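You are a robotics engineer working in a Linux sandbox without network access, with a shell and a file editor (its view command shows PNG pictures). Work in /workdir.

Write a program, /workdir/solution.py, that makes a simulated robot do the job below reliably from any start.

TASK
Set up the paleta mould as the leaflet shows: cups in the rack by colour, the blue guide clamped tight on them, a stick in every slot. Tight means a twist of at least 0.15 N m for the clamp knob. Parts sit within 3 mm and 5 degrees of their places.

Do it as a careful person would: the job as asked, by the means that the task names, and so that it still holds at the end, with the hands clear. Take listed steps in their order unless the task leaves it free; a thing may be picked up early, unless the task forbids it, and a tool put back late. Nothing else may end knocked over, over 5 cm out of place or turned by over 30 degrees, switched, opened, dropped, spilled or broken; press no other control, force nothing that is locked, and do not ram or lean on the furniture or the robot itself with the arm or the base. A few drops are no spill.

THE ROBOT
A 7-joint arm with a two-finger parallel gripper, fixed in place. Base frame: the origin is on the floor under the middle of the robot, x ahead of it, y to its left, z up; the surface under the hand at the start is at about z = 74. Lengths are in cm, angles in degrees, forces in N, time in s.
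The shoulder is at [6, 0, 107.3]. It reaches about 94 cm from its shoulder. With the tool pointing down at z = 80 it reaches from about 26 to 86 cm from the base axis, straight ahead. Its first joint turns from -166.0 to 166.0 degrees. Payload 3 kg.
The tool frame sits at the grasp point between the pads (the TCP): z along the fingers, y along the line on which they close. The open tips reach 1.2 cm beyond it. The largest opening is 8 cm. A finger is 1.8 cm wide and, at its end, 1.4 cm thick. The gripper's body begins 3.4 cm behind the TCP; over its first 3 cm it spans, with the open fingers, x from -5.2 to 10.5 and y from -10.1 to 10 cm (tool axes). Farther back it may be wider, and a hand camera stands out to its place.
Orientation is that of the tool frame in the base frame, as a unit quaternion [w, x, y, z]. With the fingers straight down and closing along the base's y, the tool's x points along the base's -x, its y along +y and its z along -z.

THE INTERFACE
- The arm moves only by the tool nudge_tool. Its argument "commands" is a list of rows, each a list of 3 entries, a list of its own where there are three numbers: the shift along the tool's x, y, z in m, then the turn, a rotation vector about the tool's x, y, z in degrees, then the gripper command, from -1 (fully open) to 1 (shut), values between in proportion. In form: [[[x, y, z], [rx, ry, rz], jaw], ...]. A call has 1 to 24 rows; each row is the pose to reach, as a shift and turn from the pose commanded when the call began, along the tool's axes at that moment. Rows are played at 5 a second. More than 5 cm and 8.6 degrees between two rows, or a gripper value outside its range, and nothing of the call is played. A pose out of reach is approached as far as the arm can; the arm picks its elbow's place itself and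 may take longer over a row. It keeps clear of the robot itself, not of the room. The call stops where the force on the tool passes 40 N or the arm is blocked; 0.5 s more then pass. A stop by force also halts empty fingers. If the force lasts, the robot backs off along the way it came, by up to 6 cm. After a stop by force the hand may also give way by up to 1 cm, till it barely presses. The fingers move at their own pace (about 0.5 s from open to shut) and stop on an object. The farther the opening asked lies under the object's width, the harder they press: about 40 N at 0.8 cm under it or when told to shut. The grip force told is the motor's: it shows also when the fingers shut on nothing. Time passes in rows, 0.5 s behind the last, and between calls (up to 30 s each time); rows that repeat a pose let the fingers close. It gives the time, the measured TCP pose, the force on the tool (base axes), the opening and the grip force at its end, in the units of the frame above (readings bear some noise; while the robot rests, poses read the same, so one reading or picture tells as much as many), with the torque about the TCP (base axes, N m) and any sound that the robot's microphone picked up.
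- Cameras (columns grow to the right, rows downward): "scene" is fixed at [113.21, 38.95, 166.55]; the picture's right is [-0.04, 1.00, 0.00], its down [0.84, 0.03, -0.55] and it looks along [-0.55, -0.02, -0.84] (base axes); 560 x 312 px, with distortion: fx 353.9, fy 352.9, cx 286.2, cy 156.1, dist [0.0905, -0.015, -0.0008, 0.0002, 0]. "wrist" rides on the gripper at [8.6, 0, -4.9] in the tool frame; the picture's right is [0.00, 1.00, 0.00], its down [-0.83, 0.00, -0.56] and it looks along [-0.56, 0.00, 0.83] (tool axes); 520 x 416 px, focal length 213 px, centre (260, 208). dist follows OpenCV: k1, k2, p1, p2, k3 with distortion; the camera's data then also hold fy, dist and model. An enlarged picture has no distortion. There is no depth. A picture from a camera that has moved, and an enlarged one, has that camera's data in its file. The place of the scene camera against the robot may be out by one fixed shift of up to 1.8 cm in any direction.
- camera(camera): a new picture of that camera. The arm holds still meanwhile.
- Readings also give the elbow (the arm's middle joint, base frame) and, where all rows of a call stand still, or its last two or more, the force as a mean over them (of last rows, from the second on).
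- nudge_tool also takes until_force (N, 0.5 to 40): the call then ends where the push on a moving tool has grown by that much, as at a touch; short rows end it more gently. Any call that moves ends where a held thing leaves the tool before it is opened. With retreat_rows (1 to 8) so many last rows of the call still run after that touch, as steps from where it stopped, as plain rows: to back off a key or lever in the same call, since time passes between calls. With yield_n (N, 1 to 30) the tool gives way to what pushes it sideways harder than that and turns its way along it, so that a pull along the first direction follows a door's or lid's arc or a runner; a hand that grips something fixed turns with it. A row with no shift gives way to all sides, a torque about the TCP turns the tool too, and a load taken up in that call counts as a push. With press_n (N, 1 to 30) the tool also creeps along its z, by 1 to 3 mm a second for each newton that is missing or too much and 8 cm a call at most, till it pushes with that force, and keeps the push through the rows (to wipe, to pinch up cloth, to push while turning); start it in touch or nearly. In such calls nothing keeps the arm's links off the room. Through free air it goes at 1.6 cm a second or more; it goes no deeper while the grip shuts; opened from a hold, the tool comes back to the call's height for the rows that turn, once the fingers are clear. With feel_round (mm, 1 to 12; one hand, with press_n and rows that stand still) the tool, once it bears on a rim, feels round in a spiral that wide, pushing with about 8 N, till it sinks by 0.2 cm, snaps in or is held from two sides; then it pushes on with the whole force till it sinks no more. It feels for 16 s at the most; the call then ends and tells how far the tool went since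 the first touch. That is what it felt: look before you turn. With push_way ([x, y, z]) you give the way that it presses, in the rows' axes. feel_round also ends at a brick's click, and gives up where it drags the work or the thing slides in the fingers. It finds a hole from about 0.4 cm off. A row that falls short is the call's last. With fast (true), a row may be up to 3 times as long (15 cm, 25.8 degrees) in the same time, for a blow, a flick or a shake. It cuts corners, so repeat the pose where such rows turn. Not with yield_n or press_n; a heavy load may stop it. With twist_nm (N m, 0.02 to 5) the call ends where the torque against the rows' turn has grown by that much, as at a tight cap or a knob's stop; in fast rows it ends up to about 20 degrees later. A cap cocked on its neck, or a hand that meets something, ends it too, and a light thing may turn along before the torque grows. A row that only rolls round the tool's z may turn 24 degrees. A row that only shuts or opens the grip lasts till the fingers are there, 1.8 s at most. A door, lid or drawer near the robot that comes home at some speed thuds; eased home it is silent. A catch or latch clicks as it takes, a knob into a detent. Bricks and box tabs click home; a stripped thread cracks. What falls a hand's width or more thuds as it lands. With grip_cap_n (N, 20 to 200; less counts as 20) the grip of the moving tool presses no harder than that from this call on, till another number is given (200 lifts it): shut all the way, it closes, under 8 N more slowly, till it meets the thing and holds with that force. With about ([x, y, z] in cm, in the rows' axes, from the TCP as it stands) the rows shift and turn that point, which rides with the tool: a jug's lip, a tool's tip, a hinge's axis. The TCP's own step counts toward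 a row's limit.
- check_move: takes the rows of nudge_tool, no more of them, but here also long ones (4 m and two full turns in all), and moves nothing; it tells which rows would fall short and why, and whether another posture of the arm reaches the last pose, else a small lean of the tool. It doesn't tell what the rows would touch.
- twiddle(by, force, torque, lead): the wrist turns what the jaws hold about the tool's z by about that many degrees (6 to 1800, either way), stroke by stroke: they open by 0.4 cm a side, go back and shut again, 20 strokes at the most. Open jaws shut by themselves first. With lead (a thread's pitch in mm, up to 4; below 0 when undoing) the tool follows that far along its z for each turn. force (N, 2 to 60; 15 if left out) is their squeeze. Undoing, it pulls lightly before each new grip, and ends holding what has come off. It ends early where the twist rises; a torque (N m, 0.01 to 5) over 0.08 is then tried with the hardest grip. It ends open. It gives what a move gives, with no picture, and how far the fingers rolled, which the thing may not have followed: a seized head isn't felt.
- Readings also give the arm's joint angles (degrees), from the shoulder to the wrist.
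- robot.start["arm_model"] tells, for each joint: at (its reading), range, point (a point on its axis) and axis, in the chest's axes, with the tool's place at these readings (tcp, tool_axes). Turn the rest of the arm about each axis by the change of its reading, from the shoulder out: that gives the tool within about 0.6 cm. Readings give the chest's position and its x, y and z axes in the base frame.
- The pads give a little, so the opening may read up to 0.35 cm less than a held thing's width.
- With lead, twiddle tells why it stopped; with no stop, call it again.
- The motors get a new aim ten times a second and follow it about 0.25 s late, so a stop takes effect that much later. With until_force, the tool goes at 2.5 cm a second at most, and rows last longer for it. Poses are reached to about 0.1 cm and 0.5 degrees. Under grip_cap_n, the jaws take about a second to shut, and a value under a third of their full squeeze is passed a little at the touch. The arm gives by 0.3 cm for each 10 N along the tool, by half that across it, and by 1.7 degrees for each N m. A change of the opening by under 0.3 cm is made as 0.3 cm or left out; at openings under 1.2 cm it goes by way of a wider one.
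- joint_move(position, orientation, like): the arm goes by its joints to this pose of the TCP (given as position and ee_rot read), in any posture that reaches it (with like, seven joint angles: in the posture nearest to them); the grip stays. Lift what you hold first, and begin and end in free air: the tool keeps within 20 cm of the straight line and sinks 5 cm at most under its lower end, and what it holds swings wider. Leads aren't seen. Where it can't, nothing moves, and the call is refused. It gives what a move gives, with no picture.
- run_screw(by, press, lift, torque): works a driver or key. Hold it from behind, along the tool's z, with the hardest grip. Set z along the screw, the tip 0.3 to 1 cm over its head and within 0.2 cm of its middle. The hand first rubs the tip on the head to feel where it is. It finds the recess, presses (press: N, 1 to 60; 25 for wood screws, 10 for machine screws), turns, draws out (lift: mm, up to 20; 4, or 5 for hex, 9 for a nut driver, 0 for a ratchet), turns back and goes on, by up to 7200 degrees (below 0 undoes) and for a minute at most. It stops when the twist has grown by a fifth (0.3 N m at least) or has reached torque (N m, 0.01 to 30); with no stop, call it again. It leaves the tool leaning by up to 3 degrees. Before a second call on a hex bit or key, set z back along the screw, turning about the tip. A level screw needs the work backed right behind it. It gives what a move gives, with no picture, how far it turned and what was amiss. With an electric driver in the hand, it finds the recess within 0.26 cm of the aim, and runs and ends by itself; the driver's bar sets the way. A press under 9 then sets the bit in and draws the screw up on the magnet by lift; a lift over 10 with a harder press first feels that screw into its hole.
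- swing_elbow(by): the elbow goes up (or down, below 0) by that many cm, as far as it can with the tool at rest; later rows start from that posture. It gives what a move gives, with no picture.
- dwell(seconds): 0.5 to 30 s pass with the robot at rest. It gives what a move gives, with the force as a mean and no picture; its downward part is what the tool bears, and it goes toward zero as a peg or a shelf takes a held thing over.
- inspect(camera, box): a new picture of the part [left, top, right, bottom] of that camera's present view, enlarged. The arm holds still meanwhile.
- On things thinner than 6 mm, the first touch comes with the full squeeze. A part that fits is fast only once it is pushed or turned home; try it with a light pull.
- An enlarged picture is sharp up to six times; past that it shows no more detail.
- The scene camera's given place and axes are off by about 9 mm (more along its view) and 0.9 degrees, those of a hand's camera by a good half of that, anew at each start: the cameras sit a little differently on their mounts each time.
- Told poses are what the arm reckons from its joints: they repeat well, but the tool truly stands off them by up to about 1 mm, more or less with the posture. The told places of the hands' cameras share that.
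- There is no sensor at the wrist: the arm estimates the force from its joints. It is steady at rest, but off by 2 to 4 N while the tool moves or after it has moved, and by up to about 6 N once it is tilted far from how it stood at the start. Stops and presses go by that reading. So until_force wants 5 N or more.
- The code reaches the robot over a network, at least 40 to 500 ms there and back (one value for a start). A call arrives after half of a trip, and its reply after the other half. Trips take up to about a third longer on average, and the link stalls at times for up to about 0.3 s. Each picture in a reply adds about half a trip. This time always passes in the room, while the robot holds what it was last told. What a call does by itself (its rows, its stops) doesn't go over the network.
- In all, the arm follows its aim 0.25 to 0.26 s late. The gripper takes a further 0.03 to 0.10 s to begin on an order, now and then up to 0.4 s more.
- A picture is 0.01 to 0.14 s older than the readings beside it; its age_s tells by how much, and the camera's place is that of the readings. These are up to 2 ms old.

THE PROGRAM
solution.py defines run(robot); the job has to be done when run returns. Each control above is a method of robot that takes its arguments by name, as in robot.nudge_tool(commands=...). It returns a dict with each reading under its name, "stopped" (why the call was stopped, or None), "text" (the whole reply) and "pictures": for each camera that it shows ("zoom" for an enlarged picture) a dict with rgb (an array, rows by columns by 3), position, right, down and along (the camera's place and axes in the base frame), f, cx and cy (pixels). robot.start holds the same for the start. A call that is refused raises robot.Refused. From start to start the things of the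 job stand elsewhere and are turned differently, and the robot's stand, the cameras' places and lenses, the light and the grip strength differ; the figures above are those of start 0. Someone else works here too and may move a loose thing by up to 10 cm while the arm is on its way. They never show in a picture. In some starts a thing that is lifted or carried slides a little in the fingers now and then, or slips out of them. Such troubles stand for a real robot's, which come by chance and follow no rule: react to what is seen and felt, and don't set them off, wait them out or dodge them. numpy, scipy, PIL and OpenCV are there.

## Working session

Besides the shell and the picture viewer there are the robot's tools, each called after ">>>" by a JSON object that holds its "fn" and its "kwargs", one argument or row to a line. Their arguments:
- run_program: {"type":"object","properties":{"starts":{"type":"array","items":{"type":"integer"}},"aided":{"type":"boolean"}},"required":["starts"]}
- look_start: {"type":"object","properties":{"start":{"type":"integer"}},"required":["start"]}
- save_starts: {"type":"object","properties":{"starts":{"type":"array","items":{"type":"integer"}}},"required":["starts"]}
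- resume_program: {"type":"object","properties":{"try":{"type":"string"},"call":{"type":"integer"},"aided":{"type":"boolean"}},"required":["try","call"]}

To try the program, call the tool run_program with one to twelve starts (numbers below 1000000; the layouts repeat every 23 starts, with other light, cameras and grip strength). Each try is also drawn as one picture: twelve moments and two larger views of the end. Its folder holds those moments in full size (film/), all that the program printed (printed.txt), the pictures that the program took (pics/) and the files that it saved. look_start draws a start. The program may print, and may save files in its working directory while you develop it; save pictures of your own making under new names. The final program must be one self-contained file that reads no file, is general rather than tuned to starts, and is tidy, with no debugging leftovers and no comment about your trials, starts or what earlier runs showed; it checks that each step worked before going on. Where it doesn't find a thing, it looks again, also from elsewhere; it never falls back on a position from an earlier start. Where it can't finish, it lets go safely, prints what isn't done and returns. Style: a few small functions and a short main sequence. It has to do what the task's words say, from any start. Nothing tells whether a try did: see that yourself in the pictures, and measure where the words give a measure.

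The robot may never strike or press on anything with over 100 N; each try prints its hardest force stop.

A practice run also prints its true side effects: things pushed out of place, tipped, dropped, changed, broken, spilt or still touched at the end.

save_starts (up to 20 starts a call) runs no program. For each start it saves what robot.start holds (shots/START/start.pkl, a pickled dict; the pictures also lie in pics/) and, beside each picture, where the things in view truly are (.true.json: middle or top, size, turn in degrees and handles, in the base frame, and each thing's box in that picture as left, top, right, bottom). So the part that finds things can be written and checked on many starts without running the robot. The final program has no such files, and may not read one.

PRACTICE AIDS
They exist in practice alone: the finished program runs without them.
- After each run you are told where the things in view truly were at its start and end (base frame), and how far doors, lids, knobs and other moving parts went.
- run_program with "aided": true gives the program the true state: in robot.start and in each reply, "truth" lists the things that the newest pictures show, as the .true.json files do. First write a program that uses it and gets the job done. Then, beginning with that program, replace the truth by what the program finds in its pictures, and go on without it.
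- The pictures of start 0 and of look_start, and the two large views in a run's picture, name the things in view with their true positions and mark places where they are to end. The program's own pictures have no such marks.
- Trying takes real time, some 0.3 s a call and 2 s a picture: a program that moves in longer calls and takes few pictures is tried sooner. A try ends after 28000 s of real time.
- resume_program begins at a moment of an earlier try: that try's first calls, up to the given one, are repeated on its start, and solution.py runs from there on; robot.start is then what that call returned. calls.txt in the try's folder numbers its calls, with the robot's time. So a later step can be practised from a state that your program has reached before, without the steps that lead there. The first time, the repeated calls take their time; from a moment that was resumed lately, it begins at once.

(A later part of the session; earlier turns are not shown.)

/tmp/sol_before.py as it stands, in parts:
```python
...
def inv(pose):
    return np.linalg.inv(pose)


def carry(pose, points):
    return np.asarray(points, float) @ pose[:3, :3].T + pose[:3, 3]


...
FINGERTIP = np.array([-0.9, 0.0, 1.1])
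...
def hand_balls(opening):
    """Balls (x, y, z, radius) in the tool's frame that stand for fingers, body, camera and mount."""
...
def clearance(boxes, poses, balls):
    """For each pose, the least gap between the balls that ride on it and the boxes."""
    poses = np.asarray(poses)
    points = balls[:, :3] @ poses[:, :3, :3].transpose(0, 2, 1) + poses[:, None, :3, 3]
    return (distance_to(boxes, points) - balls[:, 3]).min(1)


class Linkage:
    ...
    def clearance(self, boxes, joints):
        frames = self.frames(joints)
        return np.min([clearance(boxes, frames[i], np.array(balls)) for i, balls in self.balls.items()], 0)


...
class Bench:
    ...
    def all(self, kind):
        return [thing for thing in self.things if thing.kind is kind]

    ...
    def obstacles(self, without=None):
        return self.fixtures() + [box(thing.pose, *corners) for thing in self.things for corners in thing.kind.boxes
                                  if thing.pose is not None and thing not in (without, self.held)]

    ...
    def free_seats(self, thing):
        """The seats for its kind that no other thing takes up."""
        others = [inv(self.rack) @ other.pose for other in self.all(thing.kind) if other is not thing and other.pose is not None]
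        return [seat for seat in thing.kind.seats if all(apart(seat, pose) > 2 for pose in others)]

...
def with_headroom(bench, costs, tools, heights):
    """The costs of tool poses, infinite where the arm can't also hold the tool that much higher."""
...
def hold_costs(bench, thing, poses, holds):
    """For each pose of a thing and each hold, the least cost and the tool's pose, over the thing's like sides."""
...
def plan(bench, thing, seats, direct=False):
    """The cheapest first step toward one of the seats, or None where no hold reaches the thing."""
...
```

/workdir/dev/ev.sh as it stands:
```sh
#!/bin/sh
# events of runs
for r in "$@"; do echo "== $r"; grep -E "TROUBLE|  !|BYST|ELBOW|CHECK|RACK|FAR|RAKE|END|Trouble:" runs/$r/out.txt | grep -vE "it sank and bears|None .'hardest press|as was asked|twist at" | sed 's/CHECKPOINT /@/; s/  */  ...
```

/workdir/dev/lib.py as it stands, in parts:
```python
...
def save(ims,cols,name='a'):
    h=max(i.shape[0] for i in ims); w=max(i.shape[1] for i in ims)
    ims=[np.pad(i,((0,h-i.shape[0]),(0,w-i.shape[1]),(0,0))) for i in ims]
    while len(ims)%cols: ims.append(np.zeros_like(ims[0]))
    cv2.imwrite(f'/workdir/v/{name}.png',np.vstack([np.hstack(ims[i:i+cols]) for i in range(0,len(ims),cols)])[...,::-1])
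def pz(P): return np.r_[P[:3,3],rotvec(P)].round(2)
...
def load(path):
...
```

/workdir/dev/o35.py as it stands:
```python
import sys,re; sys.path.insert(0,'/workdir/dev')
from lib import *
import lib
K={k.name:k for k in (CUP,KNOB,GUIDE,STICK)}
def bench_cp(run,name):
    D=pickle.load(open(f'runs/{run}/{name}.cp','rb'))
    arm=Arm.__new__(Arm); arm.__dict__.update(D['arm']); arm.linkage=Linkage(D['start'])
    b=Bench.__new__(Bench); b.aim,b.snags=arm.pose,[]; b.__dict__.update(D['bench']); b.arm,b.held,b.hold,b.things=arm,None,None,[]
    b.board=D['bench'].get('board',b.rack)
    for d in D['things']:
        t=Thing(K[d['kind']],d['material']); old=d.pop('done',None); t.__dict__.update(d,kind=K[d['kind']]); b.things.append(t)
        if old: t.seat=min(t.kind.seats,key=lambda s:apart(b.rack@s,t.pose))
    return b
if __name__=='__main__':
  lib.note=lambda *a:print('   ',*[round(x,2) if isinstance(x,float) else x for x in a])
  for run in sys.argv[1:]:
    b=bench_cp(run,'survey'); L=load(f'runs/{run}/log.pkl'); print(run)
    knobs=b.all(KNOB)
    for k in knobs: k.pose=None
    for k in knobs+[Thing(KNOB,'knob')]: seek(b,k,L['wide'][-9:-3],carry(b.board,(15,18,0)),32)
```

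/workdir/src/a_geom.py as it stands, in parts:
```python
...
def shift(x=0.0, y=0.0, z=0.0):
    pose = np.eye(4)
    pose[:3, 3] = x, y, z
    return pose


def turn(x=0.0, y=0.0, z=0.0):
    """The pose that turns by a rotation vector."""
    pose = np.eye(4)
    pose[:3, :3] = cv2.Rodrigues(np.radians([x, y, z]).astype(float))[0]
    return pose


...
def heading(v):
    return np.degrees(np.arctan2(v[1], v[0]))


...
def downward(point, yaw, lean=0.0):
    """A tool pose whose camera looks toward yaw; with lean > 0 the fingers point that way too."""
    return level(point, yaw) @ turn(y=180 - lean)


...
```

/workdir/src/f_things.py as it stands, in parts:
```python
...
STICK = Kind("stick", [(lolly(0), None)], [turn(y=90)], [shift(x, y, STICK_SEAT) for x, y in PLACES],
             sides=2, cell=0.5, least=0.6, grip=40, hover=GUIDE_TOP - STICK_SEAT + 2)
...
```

>>> {"fn": "run_program", "kwargs": {
  "starts": [1009,1006,56,1010],
  "aided": true
}}

```text
start 1009: the program ran to its end; ended at 1550 s after 734 calls; force stops 0; side effects: none; picture: runs/060_start1009/film.png
truly, at the start (base frame, cm): red paleta cup middle [69.3, 13.8, 79.6], turned -46.0 degrees; paleta stick middle [38.8, 56.5, 80.9], turned 135.0 degrees; red paleta cup middle [85.7, 24.9, 79.6], turned -136.0 degrees; paleta stick middle [34.6, 52.2, 80.9], turned 135.0 degrees; yellow paleta cup middle [61.0, 15.6, 79.6], turned 132.0 degrees; paleta stick middle [35.8, 59.4, 80.9], turned 135.0 degrees; yellow paleta cup middle [73.2, 30.0, 79.6], turned 135.0 degrees; paleta stick middle [31.6, 55.2, 80.9], turned 135.0 degrees; green paleta cup middle [81.7, 28.2, 79.6], turned 14.0 degrees; paleta stick middle [32.9, 62.4, 80.9], turned 135.0 degrees;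 green paleta cup middle [69.9, 4.4, 79.6], turned -141.0 degrees; paleta stick middle [28.6, 58.2, 80.9], turned 135.0 degrees; purple paleta cup middle [67.9, 24.7, 79.6], turned 135.0 degrees; paleta stick middle [29.9, 65.4, 80.9], turned 135.0 degrees; purple paleta cup middle [80.7, 11.4, 79.6], turned -132.0 degrees; paleta stick middle [25.6, 61.1, 80.9], turned 135.0 degrees
truly, at the end (base frame, cm): red paleta cup middle [56.4, 27.6, 80.1], turned -45.0 degrees; paleta stick middle [60.1, 31.2, 81.8], turned 136.0 degrees; red paleta cup middle [60.0, 31.2, 80.1], turned -45.0 degrees; paleta stick middle [55.7, 35.6, 81.8], turned 135.0 degrees; yellow paleta cup middle [55.6, 35.6, 80.1], turned 135.0 degrees; paleta stick middle [47.6, 36.3, 81.8], turned 135.0 degrees; yellow paleta cup middle [52.0, 32.0, 80.1], turned 135.0 degrees; paleta stick middle [52.1, 31.9, 81.8], turned 135.0 degrees; green paleta cup middle [47.7, 36.3, 80.1], turned 135.0 degrees; paleta stick middle [51.3, 40.1, 81.8], turned 135.0 degrees; green paleta cup middle [51.3, 40.0, 80.1], turned -45.0 degrees; paleta stick middle [46.9, 44.4, 81.8], turned 135.0 degrees; purple paleta cup middle [46.9, 44.5, 80.1], turned 135.0 degrees; paleta stick middle [43.3, 40.6, 81.8], turned 135.0 degrees; purple paleta cup middle [43.3, 40.8, 80.1], turned -45.0 degrees; paleta stick middle [56.4, 27.5, 81.8], turned 135.0 degrees

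start 1006: the program ran to its end; ended at 1303 s after 722 calls; force stops 0; side effects: none; picture: runs/060_start1006/film.png
truly, at the start (base frame, cm): red paleta cup middle [39.1, 56.1, 79.6], turned -32.0 degrees; paleta stick middle [-12.5, 62.3, 80.9], turned 180.0 degrees; red paleta cup middle [47.4, 67.2, 79.6], turned -79.0 degrees; paleta stick middle [-12.5, 56.3, 80.9], turned 180.0 degrees; yellow paleta cup middle [30.0, 51.1, 79.6], turned 63.0 degrees; paleta stick middle [-16.7, 62.3, 80.9], turned 180.0 degrees; yellow paleta cup middle [34.0, 71.4, 79.6], turned 58.0 degrees; paleta stick middle [-16.7, 56.3, 80.9], turned 180.0 degrees; green paleta cup middle [43.8, 74.8, 79.6], turned -39.0 degrees; paleta stick middle [-20.9, 62.3, 80.9], turned 180.0 degrees; green paleta cup middle [52.7, 52.0, 78.4], turned -95.0 degrees; paleta stick middle [-20.9, 56.3, 80.9], turned 180.0 degrees; purple paleta cup middle [30.5, 60.5, 79.6], turned -180.0 degrees; paleta stick middle [-25.1, 62.3, 80.9], turned 180.0 degrees; purple paleta cup middle [46.5, 60.5, 79.6], turned -180.0 degrees; paleta stick middle [-25.1, 56.3, 80.9], turned 180.0 degrees
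truly, at the end (base frame, cm): red paleta cup middle [20.2, 59.6, 80.1], turned 0.0 degrees; paleta stick middle [20.3, 59.6, 81.8], turned -180.0 degrees; red paleta cup middle [20.2, 54.3, 80.1], turned 0.0 degrees; paleta stick middle [20.3, 54.4, 81.8], turned -179.0 degrees; yellow paleta cup middle [14.0, 54.3, 80.1], turned -180.0 degrees; paleta stick middle [7.9, 59.6, 81.8], turned -180.0 degrees; yellow paleta cup middle [14.1, 59.5, 80.1], turned -180.0 degrees; paleta stick middle [14.0, 54.4, 81.8], turned -180.0 degrees; green paleta cup middle [7.8, 59.6, 80.1], turned 0.0 degrees; paleta stick middle [1.7, 59.6, 81.8], turned -180.0 degrees; green paleta cup middle [7.8, 54.4, 80.1], turned 0.0 degrees; paleta stick middle [14.0, 59.6, 81.8], turned -180.0 degrees; purple paleta cup middle [1.6, 59.5, 80.1], turned -180.0 degrees; paleta stick middle [1.7, 54.3, 81.8], turned -180.0 degrees; purple paleta cup middle [1.6, 54.4, 80.1], turned -180.0 degrees; paleta stick middle [7.8, 54.4, 81.8], turned -180.0 degrees

start 56: the program ran to its end; ended at 1488 s after 848 calls; force stops 0; side effects: none; picture: runs/060_start56/film.png
truly, at the start (base frame, cm): red paleta cup middle [33.5, 60.5, 79.6], turned -180.0 degrees; paleta stick middle [-17.5, 62.3, 80.9], turned 180.0 degrees; red paleta cup middle [43.0, 76.4, 79.6], turned -179.0 degrees; paleta stick middle [-17.5, 56.3, 80.9], turned 180.0 degrees; yellow paleta cup middle [27.7, 55.0, 79.6], turned 98.0 degrees; paleta stick middle [-21.7, 62.3, 80.9], turned 180.0 degrees; yellow paleta cup middle [28.2, 67.9, 79.6], turned 77.0 degrees; paleta stick middle [-21.7, 56.3, 80.9], turned 180.0 degrees; green paleta cup middle [34.5, 78.2, 79.6], turned 177.0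 degrees; paleta stick middle [-25.9, 62.3, 80.9], turned 180.0 degrees; green paleta cup middle [36.7, 50.5, 79.6], turned -121.0 degrees; paleta stick middle [-25.9, 56.3, 80.9], turned 180.0 degrees; purple paleta cup middle [25.5, 60.5, 79.6], turned -180.0 degrees; paleta stick middle [-30.1, 62.3, 80.9], turned 180.0 degrees; purple paleta cup middle [44.2, 58.7, 79.6], turned 97.0 degrees; paleta stick middle [-30.1, 56.3, 80.9], turned 180.0 degrees
truly, at the end (base frame, cm): red paleta cup middle [15.4, 59.5, 80.1], turned -180.0 degrees; paleta stick middle [15.3, 54.4, 81.8], turned -180.0 degrees; red paleta cup middle [15.3, 54.4, 80.1], turned 0.0 degrees; paleta stick middle [9.0, 54.4, 81.8], turned -180.0 degrees; yellow paleta cup middle [9.1, 54.4, 80.1], turned -180.0 degrees; paleta stick middle [2.9, 59.6, 81.8], turned -180.0 degrees; yellow paleta cup middle [9.1, 59.6, 80.1], turned 180.0 degrees; paleta stick middle [9.1, 59.6, 81.8], turned 180.0 degrees; green paleta cup middle [2.9, 59.6, 80.1], turned 0.0 degrees; paleta stick middle [2.8, 54.4, 81.8], turned 180.0 degrees; green paleta cup middle [2.9, 54.4, 80.1], turned 0.0 degrees; paleta stick middle [15.2, 59.6, 81.8], turned 180.0 degrees; purple paleta cup middle [-3.3, 54.4, 80.1], turned -180.0 degrees; paleta stick middle [-3.3, 59.6, 81.8], turned -180.0 degrees; purple paleta cup middle [-3.3, 59.6, 80.1], turned -180.0 degrees; paleta stick middle [-3.3, 54.4, 81.8], turned 180.0 degrees

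start 1010: the program ran to its end; ended at 1515 s after 787 calls; force stops 0; side effects: none; picture: runs/060_start1010/film.png
truly, at the start (base frame, cm): red paleta cup middle [62.7, 25.0, 79.6], turned -150.0 degrees; paleta stick middle [31.7, 63.5, 80.9], turned 135.0 degrees; red paleta cup middle [84.5, 26.6, 79.6], turned -156.0 degrees; paleta stick middle [27.5, 59.3, 80.9], turned 135.0 degrees; yellow paleta cup middle [54.8, 22.8, 79.6], turned 91.0 degrees; paleta stick middle [28.8, 66.5, 80.9], turned 135.0 degrees; yellow paleta cup middle [68.7, 37.8, 79.6], turned -101.0 degrees; paleta stick middle [24.5, 62.3, 80.9], turned 135.0 degrees; green paleta cup middle [73.8, 31.2, 79.6], turned 137.0 degrees; paleta stick middle [25.8, 69.5, 80.9], turned 135.0 degrees; green paleta cup middle [66.5, 11.4, 79.6], turned 22.0 degrees; paleta stick middle [21.5, 65.2, 80.9], turned 135.0 degrees; purple paleta cup middle [60.8, 31.8, 79.6], turned 135.0 degrees; paleta stick middle [22.8, 72.4, 80.9], turned 135.0 degrees; purple paleta cup middle [74.5, 23.2, 79.6], turned 49.0 degrees; paleta stick middle [18.6, 68.2, 80.9], turned 135.0 degrees
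truly, at the end (base frame, cm): red paleta cup middle [52.9, 38.5, 80.1], turned -45.0 degrees; paleta stick middle [44.8, 39.2, 81.8], turned 135.0 degrees; red paleta cup middle [49.2, 34.8, 80.1], turned -45.0 degrees; paleta stick middle [49.2, 35.0, 81.8], turned 136.0 degrees; yellow paleta cup middle [44.8, 39.3, 80.1], turned 135.0 degrees; paleta stick middle [40.3, 43.6, 81.8], turned 136.0 degrees; yellow paleta cup middle [48.5, 42.9, 80.1], turned -45.0 degrees; paleta stick middle [48.5, 43.0, 81.8], turned 136.0 degrees; green paleta cup middle [40.4, 43.5, 80.1], turned 135.0 degrees; paleta stick middle [35.9, 47.9, 81.8], turned 135.0 degrees; green paleta cup middle [44.1, 47.3, 80.1], turned 135.0 degrees; paleta stick middle [43.9, 47.3, 81.8], turned 136.0 degrees; purple paleta cup middle [39.7, 51.6, 80.1], turned 135.0 degrees; paleta stick middle [39.6, 51.6, 81.8], turned 135.0 degrees; purple paleta cup middle [36.0, 47.9, 80.1], turned 135.0 degrees; paleta stick middle [52.9, 38.7, 81.8], turned 135.0 degrees
```

```bash
cd /workdir; python3 dev/o57.py 060 | cut -c1-200; W=130 dev/ev.sh $(cd runs; ls -d 060_*) | tail -50; grep -h PINCH runs/060_*/out.txt | cut -c1-150
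```

```text
060_start1006 cups-est [0.   0.12] sticks-est [0.04 0.07] sticks-cups [ 0.04 -0.05] max 0.16 survey [ 0.06 -0.  ] cups [ 0.06 -0.  ] guide [ 0.04 -0.01]
060_start1009 cups-est [0.05 0.08] sticks-est [0.03 0.03] sticks-cups [-0.02 -0.05] max 0.13 survey [0.05 0.13] cups [0.05 0.13] guide [-0.    0.11]
060_start1010 cups-est [ 0.07 -0.09] sticks-est [ 0.07 -0.  ] sticks-cups [0.   0.09] max 0.16 survey [ 0.04 -0.28] cups [ 0.04 -0.28] guide [-0.01 -0.29]
060_start56 cups-est [-0.03  0.03] sticks-est [-0.02  0.08] sticks-cups [0.01 0.05] max 0.12 survey [-0.02  0.04] cups [-0.02  0.04] guide [-0.02  0.05]
{'red paleta cup', 'paleta stick', 'purple paleta cup', 'green paleta cup', 'yellow paleta cup'}
== 060_start1006
 [37] @survey [60] @gather [320] @cups [344] @guide [453] @knobs [711] @sticks
[722] END cpu 98.41 MB 419
== 060_start1009
 [37] @survey
[61] FAR knob [ 25.86 26.36 0.79 159.61 -83.21 -0. ] 2.48 2.48 None [96] @gather [314] @cups [339] @guide [483] @knobs [716] @sticks
[734] END cpu 108.07 MB 419
== 060_start1010
 [34] @survey
[59] FAR knob [ 22.93 25.7 0.17 -22.95 87.86 22.95] 5.7 5.7 None
[59] RAKE knob 3.12 [ 22.93 25.7 0.17 -22.95 87.86 22.95] [ 25.55 29.2 0.08 19.35 -20.04 -90.4 ] [ -0.65 -18.49 0. ]
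[112] FAR knob [ 23.49 7.73 0.15 -68.34 69.88 68.34] 1.28 1.29 None [147] @gather [411] @cups [435] @guide [539] @knobs [776] @sticks
[787] END cpu 150.98 MB 419
== 060_start56
 [40] @survey [69] @gather
[254] ! nudge_tool t=381.3 stopped in row 5: the held thing left the tool [42.92, 76.5, 86.34] [62.9, 63.0, 0.1, 56.5, 17.1, 40.3,
[254] TROUBLE the red cup is not in the hand [ 19.53 -36.9 11.14 -0.49 156.01 0.46] 3.37 [405] @cups [436] @guide [575] @knobs [837] @sticks
[848] END cpu 119.38 MB 419
```

```bash
cd /workdir && dev/mk t11 runs/060_start1009/knobs.cp
```

```text
call 483
```

>>> {"fn": "resume_program", "kwargs": {
  "try": "060_start1009",
  "call": 483,
  "aided": true
}}

```text
start 1009: the program ran to its end; ended at 3842 s after 1672 calls; force stops 0; side effects: none; picture: runs/061_start1009/film.png
truly, at the start (base frame, cm): red paleta cup middle [69.3, 13.8, 79.6], turned -46.0 degrees; paleta stick middle [38.8, 56.5, 80.9], turned 135.0 degrees; red paleta cup middle [85.7, 24.9, 79.6], turned -136.0 degrees; paleta stick middle [34.6, 52.2, 80.9], turned 135.0 degrees; yellow paleta cup middle [61.0, 15.6, 79.6], turned 132.0 degrees; paleta stick middle [35.8, 59.4, 80.9], turned 135.0 degrees; yellow paleta cup middle [73.2, 30.0, 79.6], turned 135.0 degrees; paleta stick middle [31.6, 55.2, 80.9], turned 135.0 degrees; green paleta cup middle [81.7, 28.2, 79.6], turned 14.0 degrees; paleta stick middle [32.9, 62.4, 80.9], turned 135.0 degrees; green paleta cup middle [69.9, 4.4, 79.6], turned -141.0 degrees; paleta stick middle [28.6, 58.2, 80.9], turned 135.0 degrees; purple paleta cup middle [67.9, 24.7, 79.6], turned 135.0 degrees; paleta stick middle [29.9, 65.4, 80.9], turned 135.0 degrees; purple paleta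 cup middle [80.7, 11.4, 79.6], turned -132.0 degrees; paleta stick middle [25.6, 61.1, 80.9], turned 135.0 degrees
truly, at the end (base frame, cm): paleta stick middle [34.0, 49.3, 77.9], turned 128.0 degrees; red paleta cup middle [60.0, 31.2, 80.1], turned -45.0 degrees; paleta stick middle [47.0, 30.6, 75.3], turned -135.0 degrees; yellow paleta cup middle [55.6, 35.6, 80.1], turned 135.0 degrees; paleta stick middle [52.1, 31.9, 81.8], turned -45.0 degrees; yellow paleta cup middle [52.0, 32.0, 80.1], turned 135.0 degrees; green paleta cup middle [47.7, 36.3, 80.1], turned 135.0 degrees; paleta stick middle [47.8, 36.3, 81.8], turned -45.0 degrees; green paleta cup middle [51.3, 40.0, 80.1], turned -45.0 degrees; paleta stick middle [47.0, 44.3, 81.8], turned -50.0 degrees; purple paleta cup middle [46.9, 44.5, 80.1], turned 135.0 degrees; paleta stick middle [43.3, 40.6, 81.8], turned 134.0 degrees; purple paleta cup middle [43.3, 40.8, 80.1], turned -45.0 degrees; paleta stick middle [60.1, 31.2, 81.8], turned 135.0 degrees; stick guide middle [51.7, 36.0, 86.1], turned 135.0 degrees; clamp knob middle [61.7, 25.9, 86.4], turned -17.0 degrees
EXC Trouble('a stick is out of reach')
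```

```bash
cd /workdir; R=$(ls -d runs/* | tail -1); echo $R; grep -E 'PINCH|TROUBLE|CHECK|DRAG|  !|Error|END|seated' $R/out.txt | cut -c1-150 | sed 's/  */ /g'
```

```text
runs/061_start1009
[508] TROUBLE TEST DROP 0/12 [ -0.55 36.27 15.67 -125.72 127.09 -1.95] 0
[533] TROUBLE TEST DROP 1/9 [ 3.45 16.2 25.18 -126.65 126.33 -1.88] 0
[637] TROUBLE TEST DROP 10/12 [ -2.05 -5.52 25.4 -126.88 127.36 -0.54] 0
[739] seated stick True 0.68 [-0.07 0.07 -0.06 0.06 -0.01 -0.04]
[749] TROUBLE TEST DROP 9/11 [ -1.81 -5.56 25.17 -127.34 126.47 -0.34] 0
[750] ! nudge_tool t=1631.8 None {'heard': 'thud'} [51.29, 32.07, 100.53] [49.5, 5.6, -14.4, 122.0, 1.6, 52.6, 39.8] 1.63
[857] seated stick False 0.16 [-0.07 0.06 -0.07 -0.05 -0.02 0.11]
[867] TROUBLE TEST DROP 6/10 [ -0.08 1.87 25.15 -127.33 126.45 -0.74] 0
[962] seated stick False 0.53 [-0.12 0.03 -0.04 -0.12 0.24 -0.01]
[970] TROUBLE TEST DROP 5/11 [ -1.67 9.53 25.27 -126.71 126.96 -1.38] 0
[1234] seated stick True 0.89 [-0.04 0.04 -0.07 -0.01 -0.05 -0.05]
[1244] ! nudge_tool t=2395.7 None {'heard': 'thud'} [54.0, 30.27, 100.43] [39.1, 7.5, -7.0, 119.4, 0.8, 53.1, -103.5] 1.66
[1244] TROUBLE TEST DROP 7/9 [ -2.35 -5.59 25.23 127.25 -126.98 0.43] 0
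[1316] ! nudge_tool t=2520.9 None {'heard': 'thud'} [41.53, 43.96, 100.45] [52.2, 6.6, -1.1, 120.8, -0.2, 51.5, -83.8] 1.66
[1316] TROUBLE TEST DROP 3/10 [ -1.41 12.91 25.25 -126.57 127.1 -1.38] 0
[1527] TROUBLE the stick was missed [ -17.68 45.05 0.3 -103.41 -104.62 -37.57] 0.0
[1640] seated stick True 0.74 [-0.03 0.04 -0.06 -0.07 -0.07 -0.13]
[1671] seated stick True 0.87 [-0.08 -0.03 -0.06 -0.04 0.02 -0.04]
[1709] TROUBLE a stick is out of reach [ -6.11 6.32 16.34 134.79 116.16 -3.45] 1.55
[1745] TROUBLE a stick is out of reach [ -6.15 6.32 16.45 134.92 115.97 -3.24] 1.55
[1769] TROUBLE a stick is out of reach [ -6.08 6.31 16.41 135.13 115.85 -3.64] 1.55
[1793] TROUBLE a stick is out of reach [ -6.15 6.4 16.41 135.06 115.71 -3.83] 1.55
[1829] TROUBLE a stick is out of reach [ -6.09 6.32 16.47 134.72 116.37 -3.89] 1.55
[1854] TROUBLE a stick is out of reach [ -6.19 6.39 16.46 134.69 116.42 -3.49] 1.55
[1876] TROUBLE a stick is out of reach [ -6.14 6.34 16.59 134.8 116.2 -3.11] 1.55
[1898] TROUBLE a stick is out of reach [ -6.05 6.33 16.51 134.95 116.16 -3.8 ] 1.55
[1920] TROUBLE a stick is out of reach [ -6.09 6.35 16.31 135.08 115.93 -3.41] 1.55
[1955] TROUBLE a stick is out of reach [ -6.12 6.3 16.47 134.65 116.17 -3.49] 1.55
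[1979] TROUBLE a stick is out of reach [ -6.16 6.32 16.36 135.01 116.13 -3.42] 1.55
[2015] TROUBLE a stick is out of reach [ -6.12 6.31 16.52 134.74 116.03 -3.57] 1.55
[2038] TROUBLE a stick is out of reach [ -6.11 6.28 16.43 134.74 116.5 -3.26] 1.55
[2074] TROUBLE a stick is out of reach [ -6.13 6.34 16.34 134.82 116.1 -3.49] 1.55
[2096] TROUBLE a stick is out of reach [ -6.11 6.39 16.44 135.03 116.1 -3.5 ] 1.55
[2119] TROUBLE a stick is out of reach [ -6.15 6.33 16.4 135.02 115.76 -3.46] 1.55
[2155] TROUBLE a stick is out of reach [ -6.09 6.33 16.43 134.98 116.29 -3.64] 1.55
[2155] CHECKPOINT fail
```

```bash
cd /workdir; R=runs/061_start1009; awk -F'[][]' '$2>=1671 && $2<=1800' $R/out.txt | grep -vE 'pocket' | cut -c1-140 | sed 's/  */ /g' | head -30; grep -E 'plan stick' $R/out.txt | cut -c1-170 | sed 's/  */ /g'; sed -n '/^def bench_cp/,/^$/p' dev/o35.py; python3 - <<'E'
import sys; sys.path.insert(0,'dev')
from lib import *
L=load('runs/061_start1009/log.pkl')
for k,m,p,d in L['things']:
    if k=='stick': print(d,pz(inv(L['rack'])@p),carry(inv(L['rack'])@p,np.array([0*Z,11.4*Z])).round(1).tolist())
print('holder',pz(inv(L['rack'])@L['holder']),'leaflet',pz(inv(L['rack'])@L['leaflet']),'board',pz(inv(L['rack'])@L['board']))
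save([v.rgb for v in L['located'][-6:]],3)
E
```

```text
[1671] seated stick True 0.87 [-0.08 -0.03 -0.06 -0.04 0.02 -0.04]
[1709] seek stick 7 0.9 [ -7.07 5.28 0.11 69.76 69.11 -69.63]
[1709] TROUBLE a stick is out of reach [ -6.11 6.32 16.34 134.79 116.16 -3.45] 1.55
[1745] seek stick 7 0.9 [ -7.07 5.26 0.03 69.69 69.01 -69.7 ]
[1745] TROUBLE a stick is out of reach [ -6.15 6.32 16.45 134.92 115.97 -3.24] 1.55
[1769] seek stick 7 0.9 [ -7.06 5.28 0.03 69.41 68.76 -69.89]
[1769] TROUBLE a stick is out of reach [ -6.08 6.31 16.41 135.13 115.85 -3.64] 1.55
[1793] seek stick 7 0.89 [ -7.19 -6.12 0.13 -68.86 69.52 68.89]
[1793] TROUBLE a stick is out of reach [ -6.15 6.4 16.41 135.06 115.71 -3.83] 1.55
[499] plan stick 0.04 [-0.36 36.11 -0.05 -0.04 -1.81 -0.35] hold [ 0. 0. 11.1 -127.28 127.28 0. ] 0.2 stop [-2.6 -9.3 0.9 0. 0. 0. ]
[525] plan stick 0.04 [ 5.62 23.48 -0.07 -0.12 -1.82 0.42] hold [ 0. 0. 11.1 -127.28 127.28 0. ] 0.2 stop [-2.6 -9.3 0.9 0. 0. 0. ]
[626] plan stick 0.04 [ 5.64 36.05 -0.05 -0.1 -1.89 0.25] hold [ 0. 0. 11.1 -127.28 127.28 0. ] 0.2 stop [-2.6 -9.3 0.9 0. 0. 0. ]
[712] plan stick 4.26 [ -1.23 -0.07 10.24 80.97 61.12 -80.73] hold [ -1.32 0. 8.72 0. 130. 0. ] 1.0 stop [-2.6 9.3 0.9 0. 0. 0. ]
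[739] plan stick 0.04 [ 5.67 31.99 -0.06 -0.12 -1.88 0.52] hold [ 0. 0. 11.1 -127.28 127.28 0. ] 0.2 stop [-2.6 -9.3 0.9 0. 0. -0. ]
[824] plan stick 5.2 [ -9.69 2.56 0.17 134.46 0.87 -118.96] hold [ -1.31 0. 6.82 0. 122. 0. ] 1.0 stop [-2.6 3.1 0.9 0. 0. -0. ]
[857] plan stick 0.04 [ 5.65 27.8 -0.05 -0.14 -1.94 0.48] hold [ 0. 0. 11.1 -127.28 127.28 0. ] 0.2 stop [-2.6 -9.3 0.9 0. 0. -0. ]
[939] plan stick 4.91 [ 0.95 8.29 10.2 85.04 57.51 -85.07] hold [ -1.32 0. 8.72 0. 130. 0. ] 1.0 stop [-2.6 -3.1 0.9 0. 0. -0. ]
[962] plan stick 0.04 [-0.33 32.02 -0.02 -0.01 -1.91 -0.26] hold [ 0. 0. 11.1 -127.28 127.28 0. ] 0.2 stop [-2.6 -9.3 0.9 0. 0. 0. ]
[1121] plan stick 5.49 [-13.2 15.81 0.18 -44.48 81.74 44.42] hold [ -1.3 0. 10.62 0. 138. 0. ] 1.0 stop [2.6 9.3 0.9 0. 0. 0. ]
[1234] plan stick 0.04 [-0.33 23.66 -0.01 -0.1 -1.97 0.27] hold [ 0. 0. 11.1 -127.28 127.28 0. ] 0.2 stop [-2.6 -9.3 0.9 0. 0. -0. ]
[1305] plan stick 0.04 [-0.31 27.84 -0.03 -0.11 -2. -0.18] hold [ 0. 0. 11.1 -127.28 127.28 0. ] 0.2 stop [-2.6 -9.3 0.9 0. 0. -0. ]
[1459] plan stick 14.41 [-12.47 15.68 0.01 -10.56 89.59 10.56] hold [-1. 0. 9.5 0. 90. 0. ] 1.0 stop [-17.66 42.42 -1.1 -69.84 68.92 69.84]
[1519] plan stick 4.8 [-17.8 53.76 -1.16 68.46 69.79 -68.47] hold [ -1.32 0. 8.72 0. 130. 0. ] 1.0 stop [-2.6 -9.3 0.9 0. 0. -0. ]
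[1584] plan stick 4.81 [-20.27 48.26 -1.16 -70.13 68.76 70.1 ] hold [ -1.32 0. 8.72 0. 130. 0. ] 1.0 stop [-2.6 -9.3 0.9 0. 0. -0. ]
[1640] plan stick 0.18 [-0.35 36.22 -0.04 -0.03 -1.18 0.12] hold [ 0. 0. 11.1 -119.84 119.84 14.71] 0.2 stop [ 2.6 -9.3 0.9 0. 0. 0. ]
def bench_cp(run,name):
    D=pickle.load(open(f'runs/{run}/{name}.cp','rb'))
    arm=Arm.__new__(Arm); arm.__dict__.update(D['arm']); arm.linkage=Linkage(D['start'])
    b=Bench.__new__(Bench); b.aim,b.snags=arm.pose,[]; b.__dict__.update(D['bench']); b.arm,b.held,b.hold,b.things=arm,None,None,[]
    b.board=D['bench'].get('board',b.rack)
    for d in D['things']:
        t=Thing(K[d['kind']],d['material']); old=d.pop('done',None); t.__dict__.update(d,kind=K[d['kind']]); b.things.append(t)
        if old: t.seat=min(t.kind.seats,key=lambda s:apart(b.rack@s,t.pose))
    return b
if __name__=='__main__':
  lib.note=lambda *a:print('   ',*[round(x,2) if isinstance(x,float) else x for x in a])
  for run in sys.argv[1:]:
    b=bench_cp(run,'survey'); L=load(f'runs/{run}/log.pkl'); print(run)
    knobs=b.all(KNOB)
    for k in knobs: k.pose=None
    for k in knobs+[Thing(KNOB,'knob')]: seek(b,k,L['wide'][-9:-3],carry(b.board,(15,18,0)),32)
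False [ -7.18  -6.12   0.04 -68.25  68.96  69.23] [[-7.2, -6.1, 0.0], [-7.1, 5.3, 0.2]]
False [   4.82   22.9     3.17  125.58    3.85 -125.41] [[4.8, 22.9, 3.2], [-6.6, 22.2, 3.2]]
True [ -2.57  -9.34   0.84   0.12  -0.11 179.87] [[-2.6, -9.3, 0.8], [-2.6, -9.4, 12.2]]
True [-2.67 -3.13  0.79  0.15  0.4  -0.18] [[-2.7, -3.1, 0.8], [-2.6, -3.2, 12.2]]
True [  2.64   9.26   0.83   0.08  -0.01 179.95] [[2.6, 9.3, 0.8], [2.6, 9.3, 12.2]]
True [-2.66  3.05  0.84  0.2   0.71 -0.21] [[-2.7, 3.1, 0.8], [-2.5, 3.0, 12.2]]
True [ 2.52 -9.33  0.84 -0.04  0.02 -0.04] [[2.5, -9.3, 0.8], [2.5, -9.3, 12.2]]
True [ -2.53   9.23   0.84   0.01   0.09 179.96] [[-2.5, 9.2, 0.8], [-2.5, 9.2, 12.2]]
holder [ 2.58 29.74  0.    0.    0.   -0.2 ] leaflet [-15.43 -28.36  -1.2    0.     0.    -1.09] board [ 0.08  0.02  0.    0.    0.   -0.15]
```

View /workdir/v/a.png

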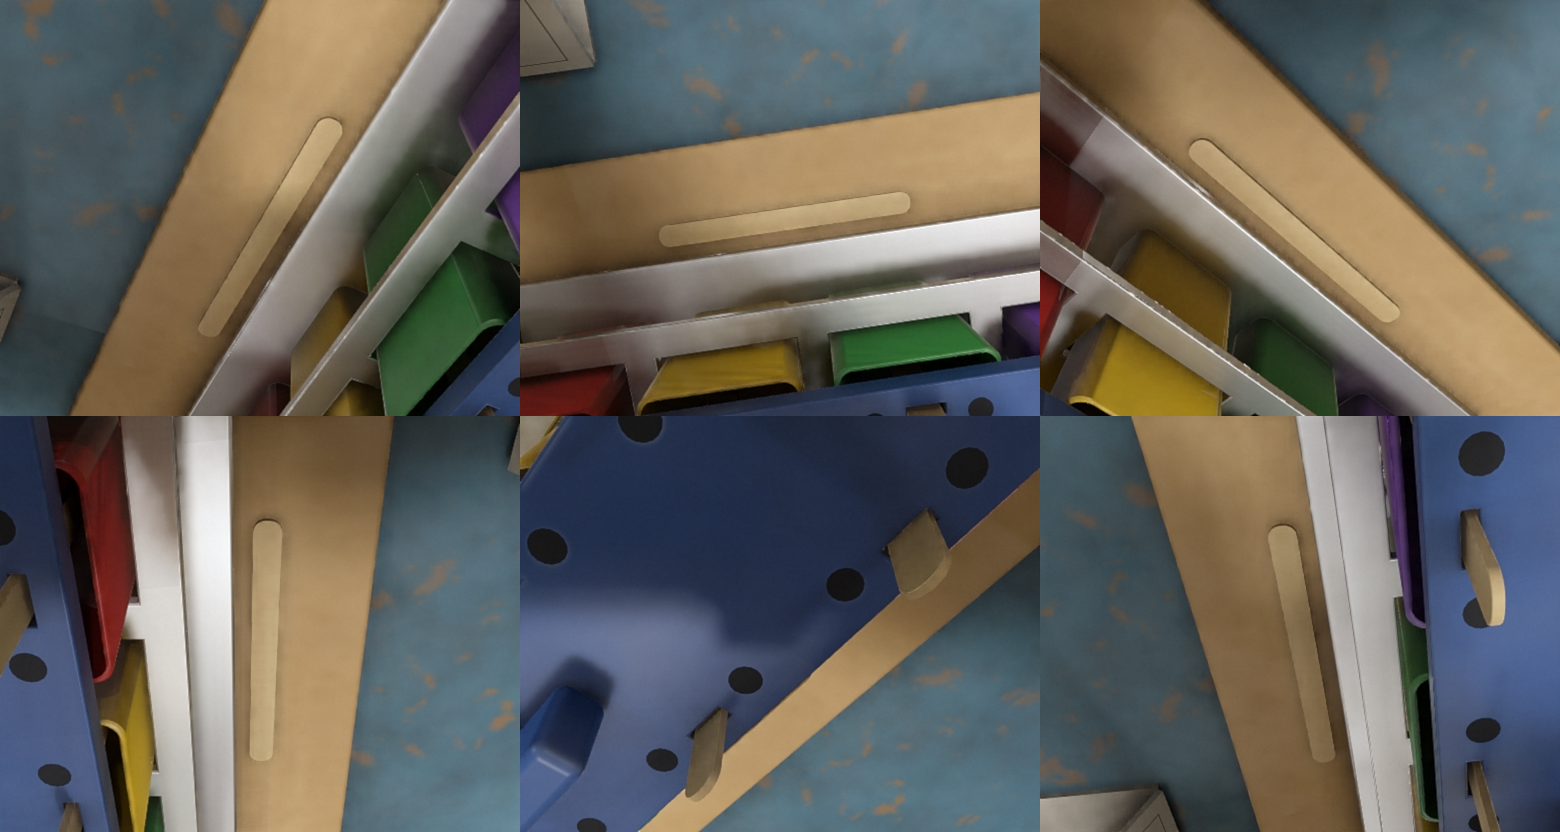

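```bash
cd /workdir && sed -n '/^def hand_balls/,/^$/p' src/*.py; sed -n '/^def downward/,/^$/p' src/a_geom.py; sed -n 1,6p dev/o35.py; cat > dev/o62.py <<'E'
import sys,time; sys.path.insert(0,'dev')
from o35 import *
b=bench_cp('061_start1009','fail'); st=[s for s in b.all(STICK) if not s.done]
s=st[0]; print(pz(inv(b.rack)@s.pose), 'other', plan(b,st[1],b.free_seats(st[1])) is not None)
boxes=b.obstacles(s); balls=hand_balls(0)
y0=heading(b.rack[:3,0])
for roll in (0,-10,10,-20,20,-30,30,-45,45):
  rows=[]
  for lean in (-30,-20,-10,0,10,25,32,40,45,50,55,60):
    P=[(h,yaw,side) for h in (0.7,3,5.7,8.4,10.7) for yaw in range(0,360,10) for side in (-0.7,0,0.7)]
    tools=np.array([downward(carry(s.pose,h*Z),y0+yaw,-lean)@turn(x=roll)@shift(*side*Y-FINGERTIP*(np.sign(lean+.1),1,1)) for h,yaw,side in P])
    g=clearance(boxes,shift(z=0.35)@tools,balls); i=g.argmax()
    rows.append(f'{lean}:{g[i]:.2f}@{P[i][1]}')
  print(roll,*rows)
E
python3 dev/o62.py
```

```text
def hand_balls(opening):
    """Balls (x, y, z, radius) in the tool's frame that stand for fingers, body, camera and mount."""
    balls = []
    for side in (-1, 1):
        pad = opening / 2
        balls += [(x, side * (pad + y), z, 0.4) for x in (-0.5, 0.5) for y in (0.4, 1.0) for z in (0.8, 0.2, -0.4)]
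        balls += [(x, side * (pad + y), z, 0.55) for x in (-0.45, 0.45) for y, z in ((1.4, -1.3), (2.0, -2.3), (2.1, -3.1))]
    balls += [(x, y, -4.3, 0.95) for x in (-1.15, 1.15) for y in np.linspace(-9.1, 9.1, 15)]
    balls += [(0, y, z, 2.6) for y in np.linspace(-7.6, 7.6, 7) for z in (-6.3, -9.0)]
    balls += [(x, y, z, 0.6) for x in (-4.75, -3.5) for y in (-1.05, 0, 1.05) for z in (-5.2, -8.0)]
    balls += [(9.3, 0, -6.3, 1.85), (6.8, 0, -7.8, 1.0), (5.0, 0, -8.7, 1.0)]
    balls += [(0, 0, -13.0, 4.7), (0, -6.0, -13.0, 3.6), (0, 8.5, -12.0, 2.2)]
    return np.array(balls)

def downward(point, yaw, lean=0.0):
    """A tool pose whose camera looks toward yaw; with lean > 0 the fingers point that way too."""
    return level(point, yaw) @ turn(y=180 - lean)

import sys,re; sys.path.insert(0,'/workdir/dev')
from lib import *
import lib
K={k.name:k for k in (CUP,KNOB,GUIDE,STICK)}
def bench_cp(run,name):
    D=pickle.load(open(f'runs/{run}/{name}.cp','rb'))
[ -7.18  -6.12   0.04 -68.25  68.96  69.23] other False
0 -30:0.49@0 -20:-0.44@0 -10:-1.10@350 0:-0.73@350 10:-1.16@0 25:-0.30@180 32:0.38@190 40:0.56@180 45:0.64@170 50:0.64@160 55:0.64@160 60:0.64@160
-10 -30:0.45@0 -20:0.05@340 -10:-0.99@340 0:-0.40@340 10:-1.29@350 25:-0.29@200 32:0.33@190 40:0.52@180 45:0.60@180 50:0.61@170 55:0.61@170 60:0.61@170
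10 -30:0.45@0 -20:0.06@20 -10:-0.95@20 0:-0.48@20 10:-1.12@0 25:-0.31@180 32:0.27@180 40:0.46@170 45:0.60@170 50:0.61@170 55:0.61@160 60:0.61@160
-20 -30:0.46@350 -20:0.17@340 -10:-0.57@340 0:-0.57@340 10:-1.32@0 25:-0.49@190 32:0.20@180 40:0.54@190 45:0.55@180 50:0.57@180 55:0.58@180 60:0.58@200
20 -30:0.46@10 -20:0.12@20 -10:-0.59@20 0:-0.49@20 10:-1.36@0 25:-0.46@150 32:0.18@170 40:0.51@170 45:0.55@160 50:0.57@180 55:0.58@150 60:0.58@150
-30 -30:0.24@330 -20:0.10@330 -10:-0.33@330 0:-0.41@330 10:-0.86@200 25:-0.10@230 32:0.27@220 40:0.49@210 45:0.51@210 50:0.52@210 55:0.54@210 60:0.45@210
30 -30:0.29@30 -20:0.06@30 -10:-0.35@30 0:-0.41@30 10:-1.03@120 25:-0.14@130 32:0.16@140 40:0.49@150 45:0.51@150 50:0.52@140 55:0.54@140 60:0.45@130
-45 -30:-1.17@270 -20:-1.28@240 -10:-1.34@240 0:-1.33@240 10:-1.34@240 25:-1.23@220 32:-1.14@210 40:-0.99@210 45:-0.88@220 50:-0.76@230 55:-0.63@220 60:-0.48@220
45 -30:-1.17@40 -20:-1.28@40 -10:-1.34@40 0:-1.33@30 10:-1.34@30 25:-1.23@60 32:-1.14@90 40:-0.99@90 45:-0.88@90 50:-0.76@100 55:-0.63@140 60:-0.48@110
```

```bash
cd /workdir && cat > dev/o63.py <<'E'
import sys,time; sys.path.insert(0,'dev')
from o35 import *
def table(b,tag):
    sticks=b.all(STICK); holds=[h for h in STICK.holds if h.final and h.drop>2]
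    at=[h._replace(pose=shift(z=h.drop)@h.pose) for h in holds]
    rows=[]
    for k,seat in enumerate(STICK.seats):
        for s,q in zip(sticks,STICK.seats): s.pose,s.seat=b.rack@q,q
        c=with_headroom(b,*hold_costs(b,sticks[k],[b.rack@seat],at),[STICK.hover-h.drop for h in holds])[0]
        flat=np.array([h.width==1.0 for h in holds])
        rows.append('%s:%.1f(%d)/%.1f'%(seat[:2,3].tolist(),c[flat].min(),np.isfinite(c[flat]).sum(),c[~flat].min()))
    print(tag,*rows)
b=bench_cp('061_start1009','fail'); st=[s for s in b.all(STICK) if not s.done]
for s in st:
    (here,),_=hold_costs(b,s,[s.pose],STICK.holds); print('here',np.isfinite(here).sum(),'free',[q[:2,3].tolist() for q in b.free_seats(s)])
table(b,'1009')
for r in ('060_start1006','060_start1010','060_start56','040_start2','040_start8','040_start12','041_start3','041_start4','041_start7','042_start68'):
    table(bench_cp(r,'sticks'),r[4:])
E
python3 dev/o63.py | sed 's/, /,/g'
```

```text
here 0 free [[2.6,-3.1],[2.6,3.1]]
here 0 free [[2.6,-3.1],[2.6,3.1]]
1009 [-2.6,-9.3]:2.4(12)/1.8 [2.6,-9.3]:2.7(4)/1.8 [-2.6,-3.1]:2.6(12)/2.2 [2.6,-3.1]:2.6(4)/2.2 [-2.6,3.1]:2.5(13)/2.2 [2.6,3.1]:2.5(4)/2.2 [-2.6,9.3]:2.4(14)/2.2 [2.6,9.3]:2.4(4)/2.2
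start1006 [-2.6,-9.3]:2.7(12)/1.8 [2.6,-9.3]:2.7(4)/1.8 [-2.6,-3.1]:2.6(16)/2.2 [2.6,-3.1]:2.6(5)/2.2 [-2.6,3.1]:2.5(16)/2.2 [2.6,3.1]:2.5(8)/2.2 [-2.6,9.3]:2.4(16)/2.2 [2.6,9.3]:2.4(8)/2.2
start1010 [-2.6,-9.3]:2.6(12)/1.8 [2.6,-9.3]:2.6(4)/1.8 [-2.6,-3.1]:2.5(14)/2.2 [2.6,-3.1]:2.5(4)/2.2 [-2.6,3.1]:2.4(12)/2.2 [2.6,3.1]:2.4(4)/2.2 [-2.6,9.3]:2.3(12)/2.2 [2.6,9.3]:2.3(4)/2.2
start56 [-2.6,-9.3]:2.6(16)/1.8 [2.6,-9.3]:2.6(4)/1.8 [-2.6,-3.1]:2.5(16)/2.2 [2.6,-3.1]:2.5(6)/2.2 [-2.6,3.1]:2.4(16)/2.2 [2.6,3.1]:2.4(6)/2.2 [-2.6,9.3]:2.3(16)/2.2 [2.6,9.3]:2.3(4)/2.2
start2 [-2.6,-9.3]:2.6(12)/1.8 [2.6,-9.3]:2.6(4)/1.8 [-2.6,-3.1]:2.6(12)/2.2 [2.6,-3.1]:2.5(4)/2.2 [-2.6,3.1]:2.5(14)/2.2 [2.6,3.1]:2.5(4)/2.2 [-2.6,9.3]:2.4(12)/2.2 [2.6,9.3]:2.4(4)/2.2
start8 [-2.6,-9.3]:2.6(4)/1.8 [2.6,-9.3]:4.5(2)/1.8 [-2.6,-3.1]:2.5(5)/2.2 [2.6,-3.1]:4.1(4)/2.2 [-2.6,3.1]:2.4(4)/2.2 [2.6,3.1]:4.1(1)/2.2 [-2.6,9.3]:2.3(4)/2.2 [2.6,9.3]:3.8(4)/2.2
start12 [-2.6,-9.3]:2.5(16)/1.8 [2.6,-9.3]:2.5(16)/1.8 [-2.6,-3.1]:2.4(16)/2.2 [2.6,-3.1]:2.4(16)/2.2 [-2.6,3.1]:2.3(16)/2.2 [2.6,3.1]:2.3(16)/2.2 [-2.6,9.3]:2.2(16)/2.2 [2.6,9.3]:2.2(12)/2.2
start3 [-2.6,-9.3]:2.6(12)/1.8 [2.6,-9.3]:2.6(4)/1.8 [-2.6,-3.1]:2.6(12)/2.2 [2.6,-3.1]:2.5(4)/2.2 [-2.6,3.1]:2.5(12)/2.2 [2.6,3.1]:2.4(4)/2.2 [-2.6,9.3]:2.4(12)/2.2 [2.6,9.3]:2.4(4)/2.2
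start4 [-2.6,-9.3]:1.8(16)/1.8 [2.6,-9.3]:2.0(11)/1.8 [-2.6,-3.1]:2.7(16)/2.2 [2.6,-3.1]:2.7(16)/2.2 [-2.6,3.1]:2.6(16)/2.2 [2.6,3.1]:2.6(16)/2.2 [-2.6,9.3]:2.5(16)/2.2 [2.6,9.3]:2.5(16)/2.2
start7 [-2.6,-9.3]:2.7(16)/1.8 [2.6,-9.3]:2.7(16)/1.8 [-2.6,-3.1]:2.6(16)/2.2 [2.6,-3.1]:2.6(16)/2.2 [-2.6,3.1]:2.5(16)/2.2 [2.6,3.1]:2.5(16)/2.2 [-2.6,9.3]:2.4(16)/2.2 [2.6,9.3]:2.4(16)/2.2
start68 [-2.6,-9.3]:1.8(16)/1.8 [2.6,-9.3]:2.0(11)/1.8 [-2.6,-3.1]:2.7(16)/2.2 [2.6,-3.1]:2.7(16)/2.2 [-2.6,3.1]:2.6(16)/2.2 [2.6,3.1]:2.6(16)/2.2 [-2.6,9.3]:2.5(16)/2.2 [2.6,9.3]:2.5(16)/2.2
```

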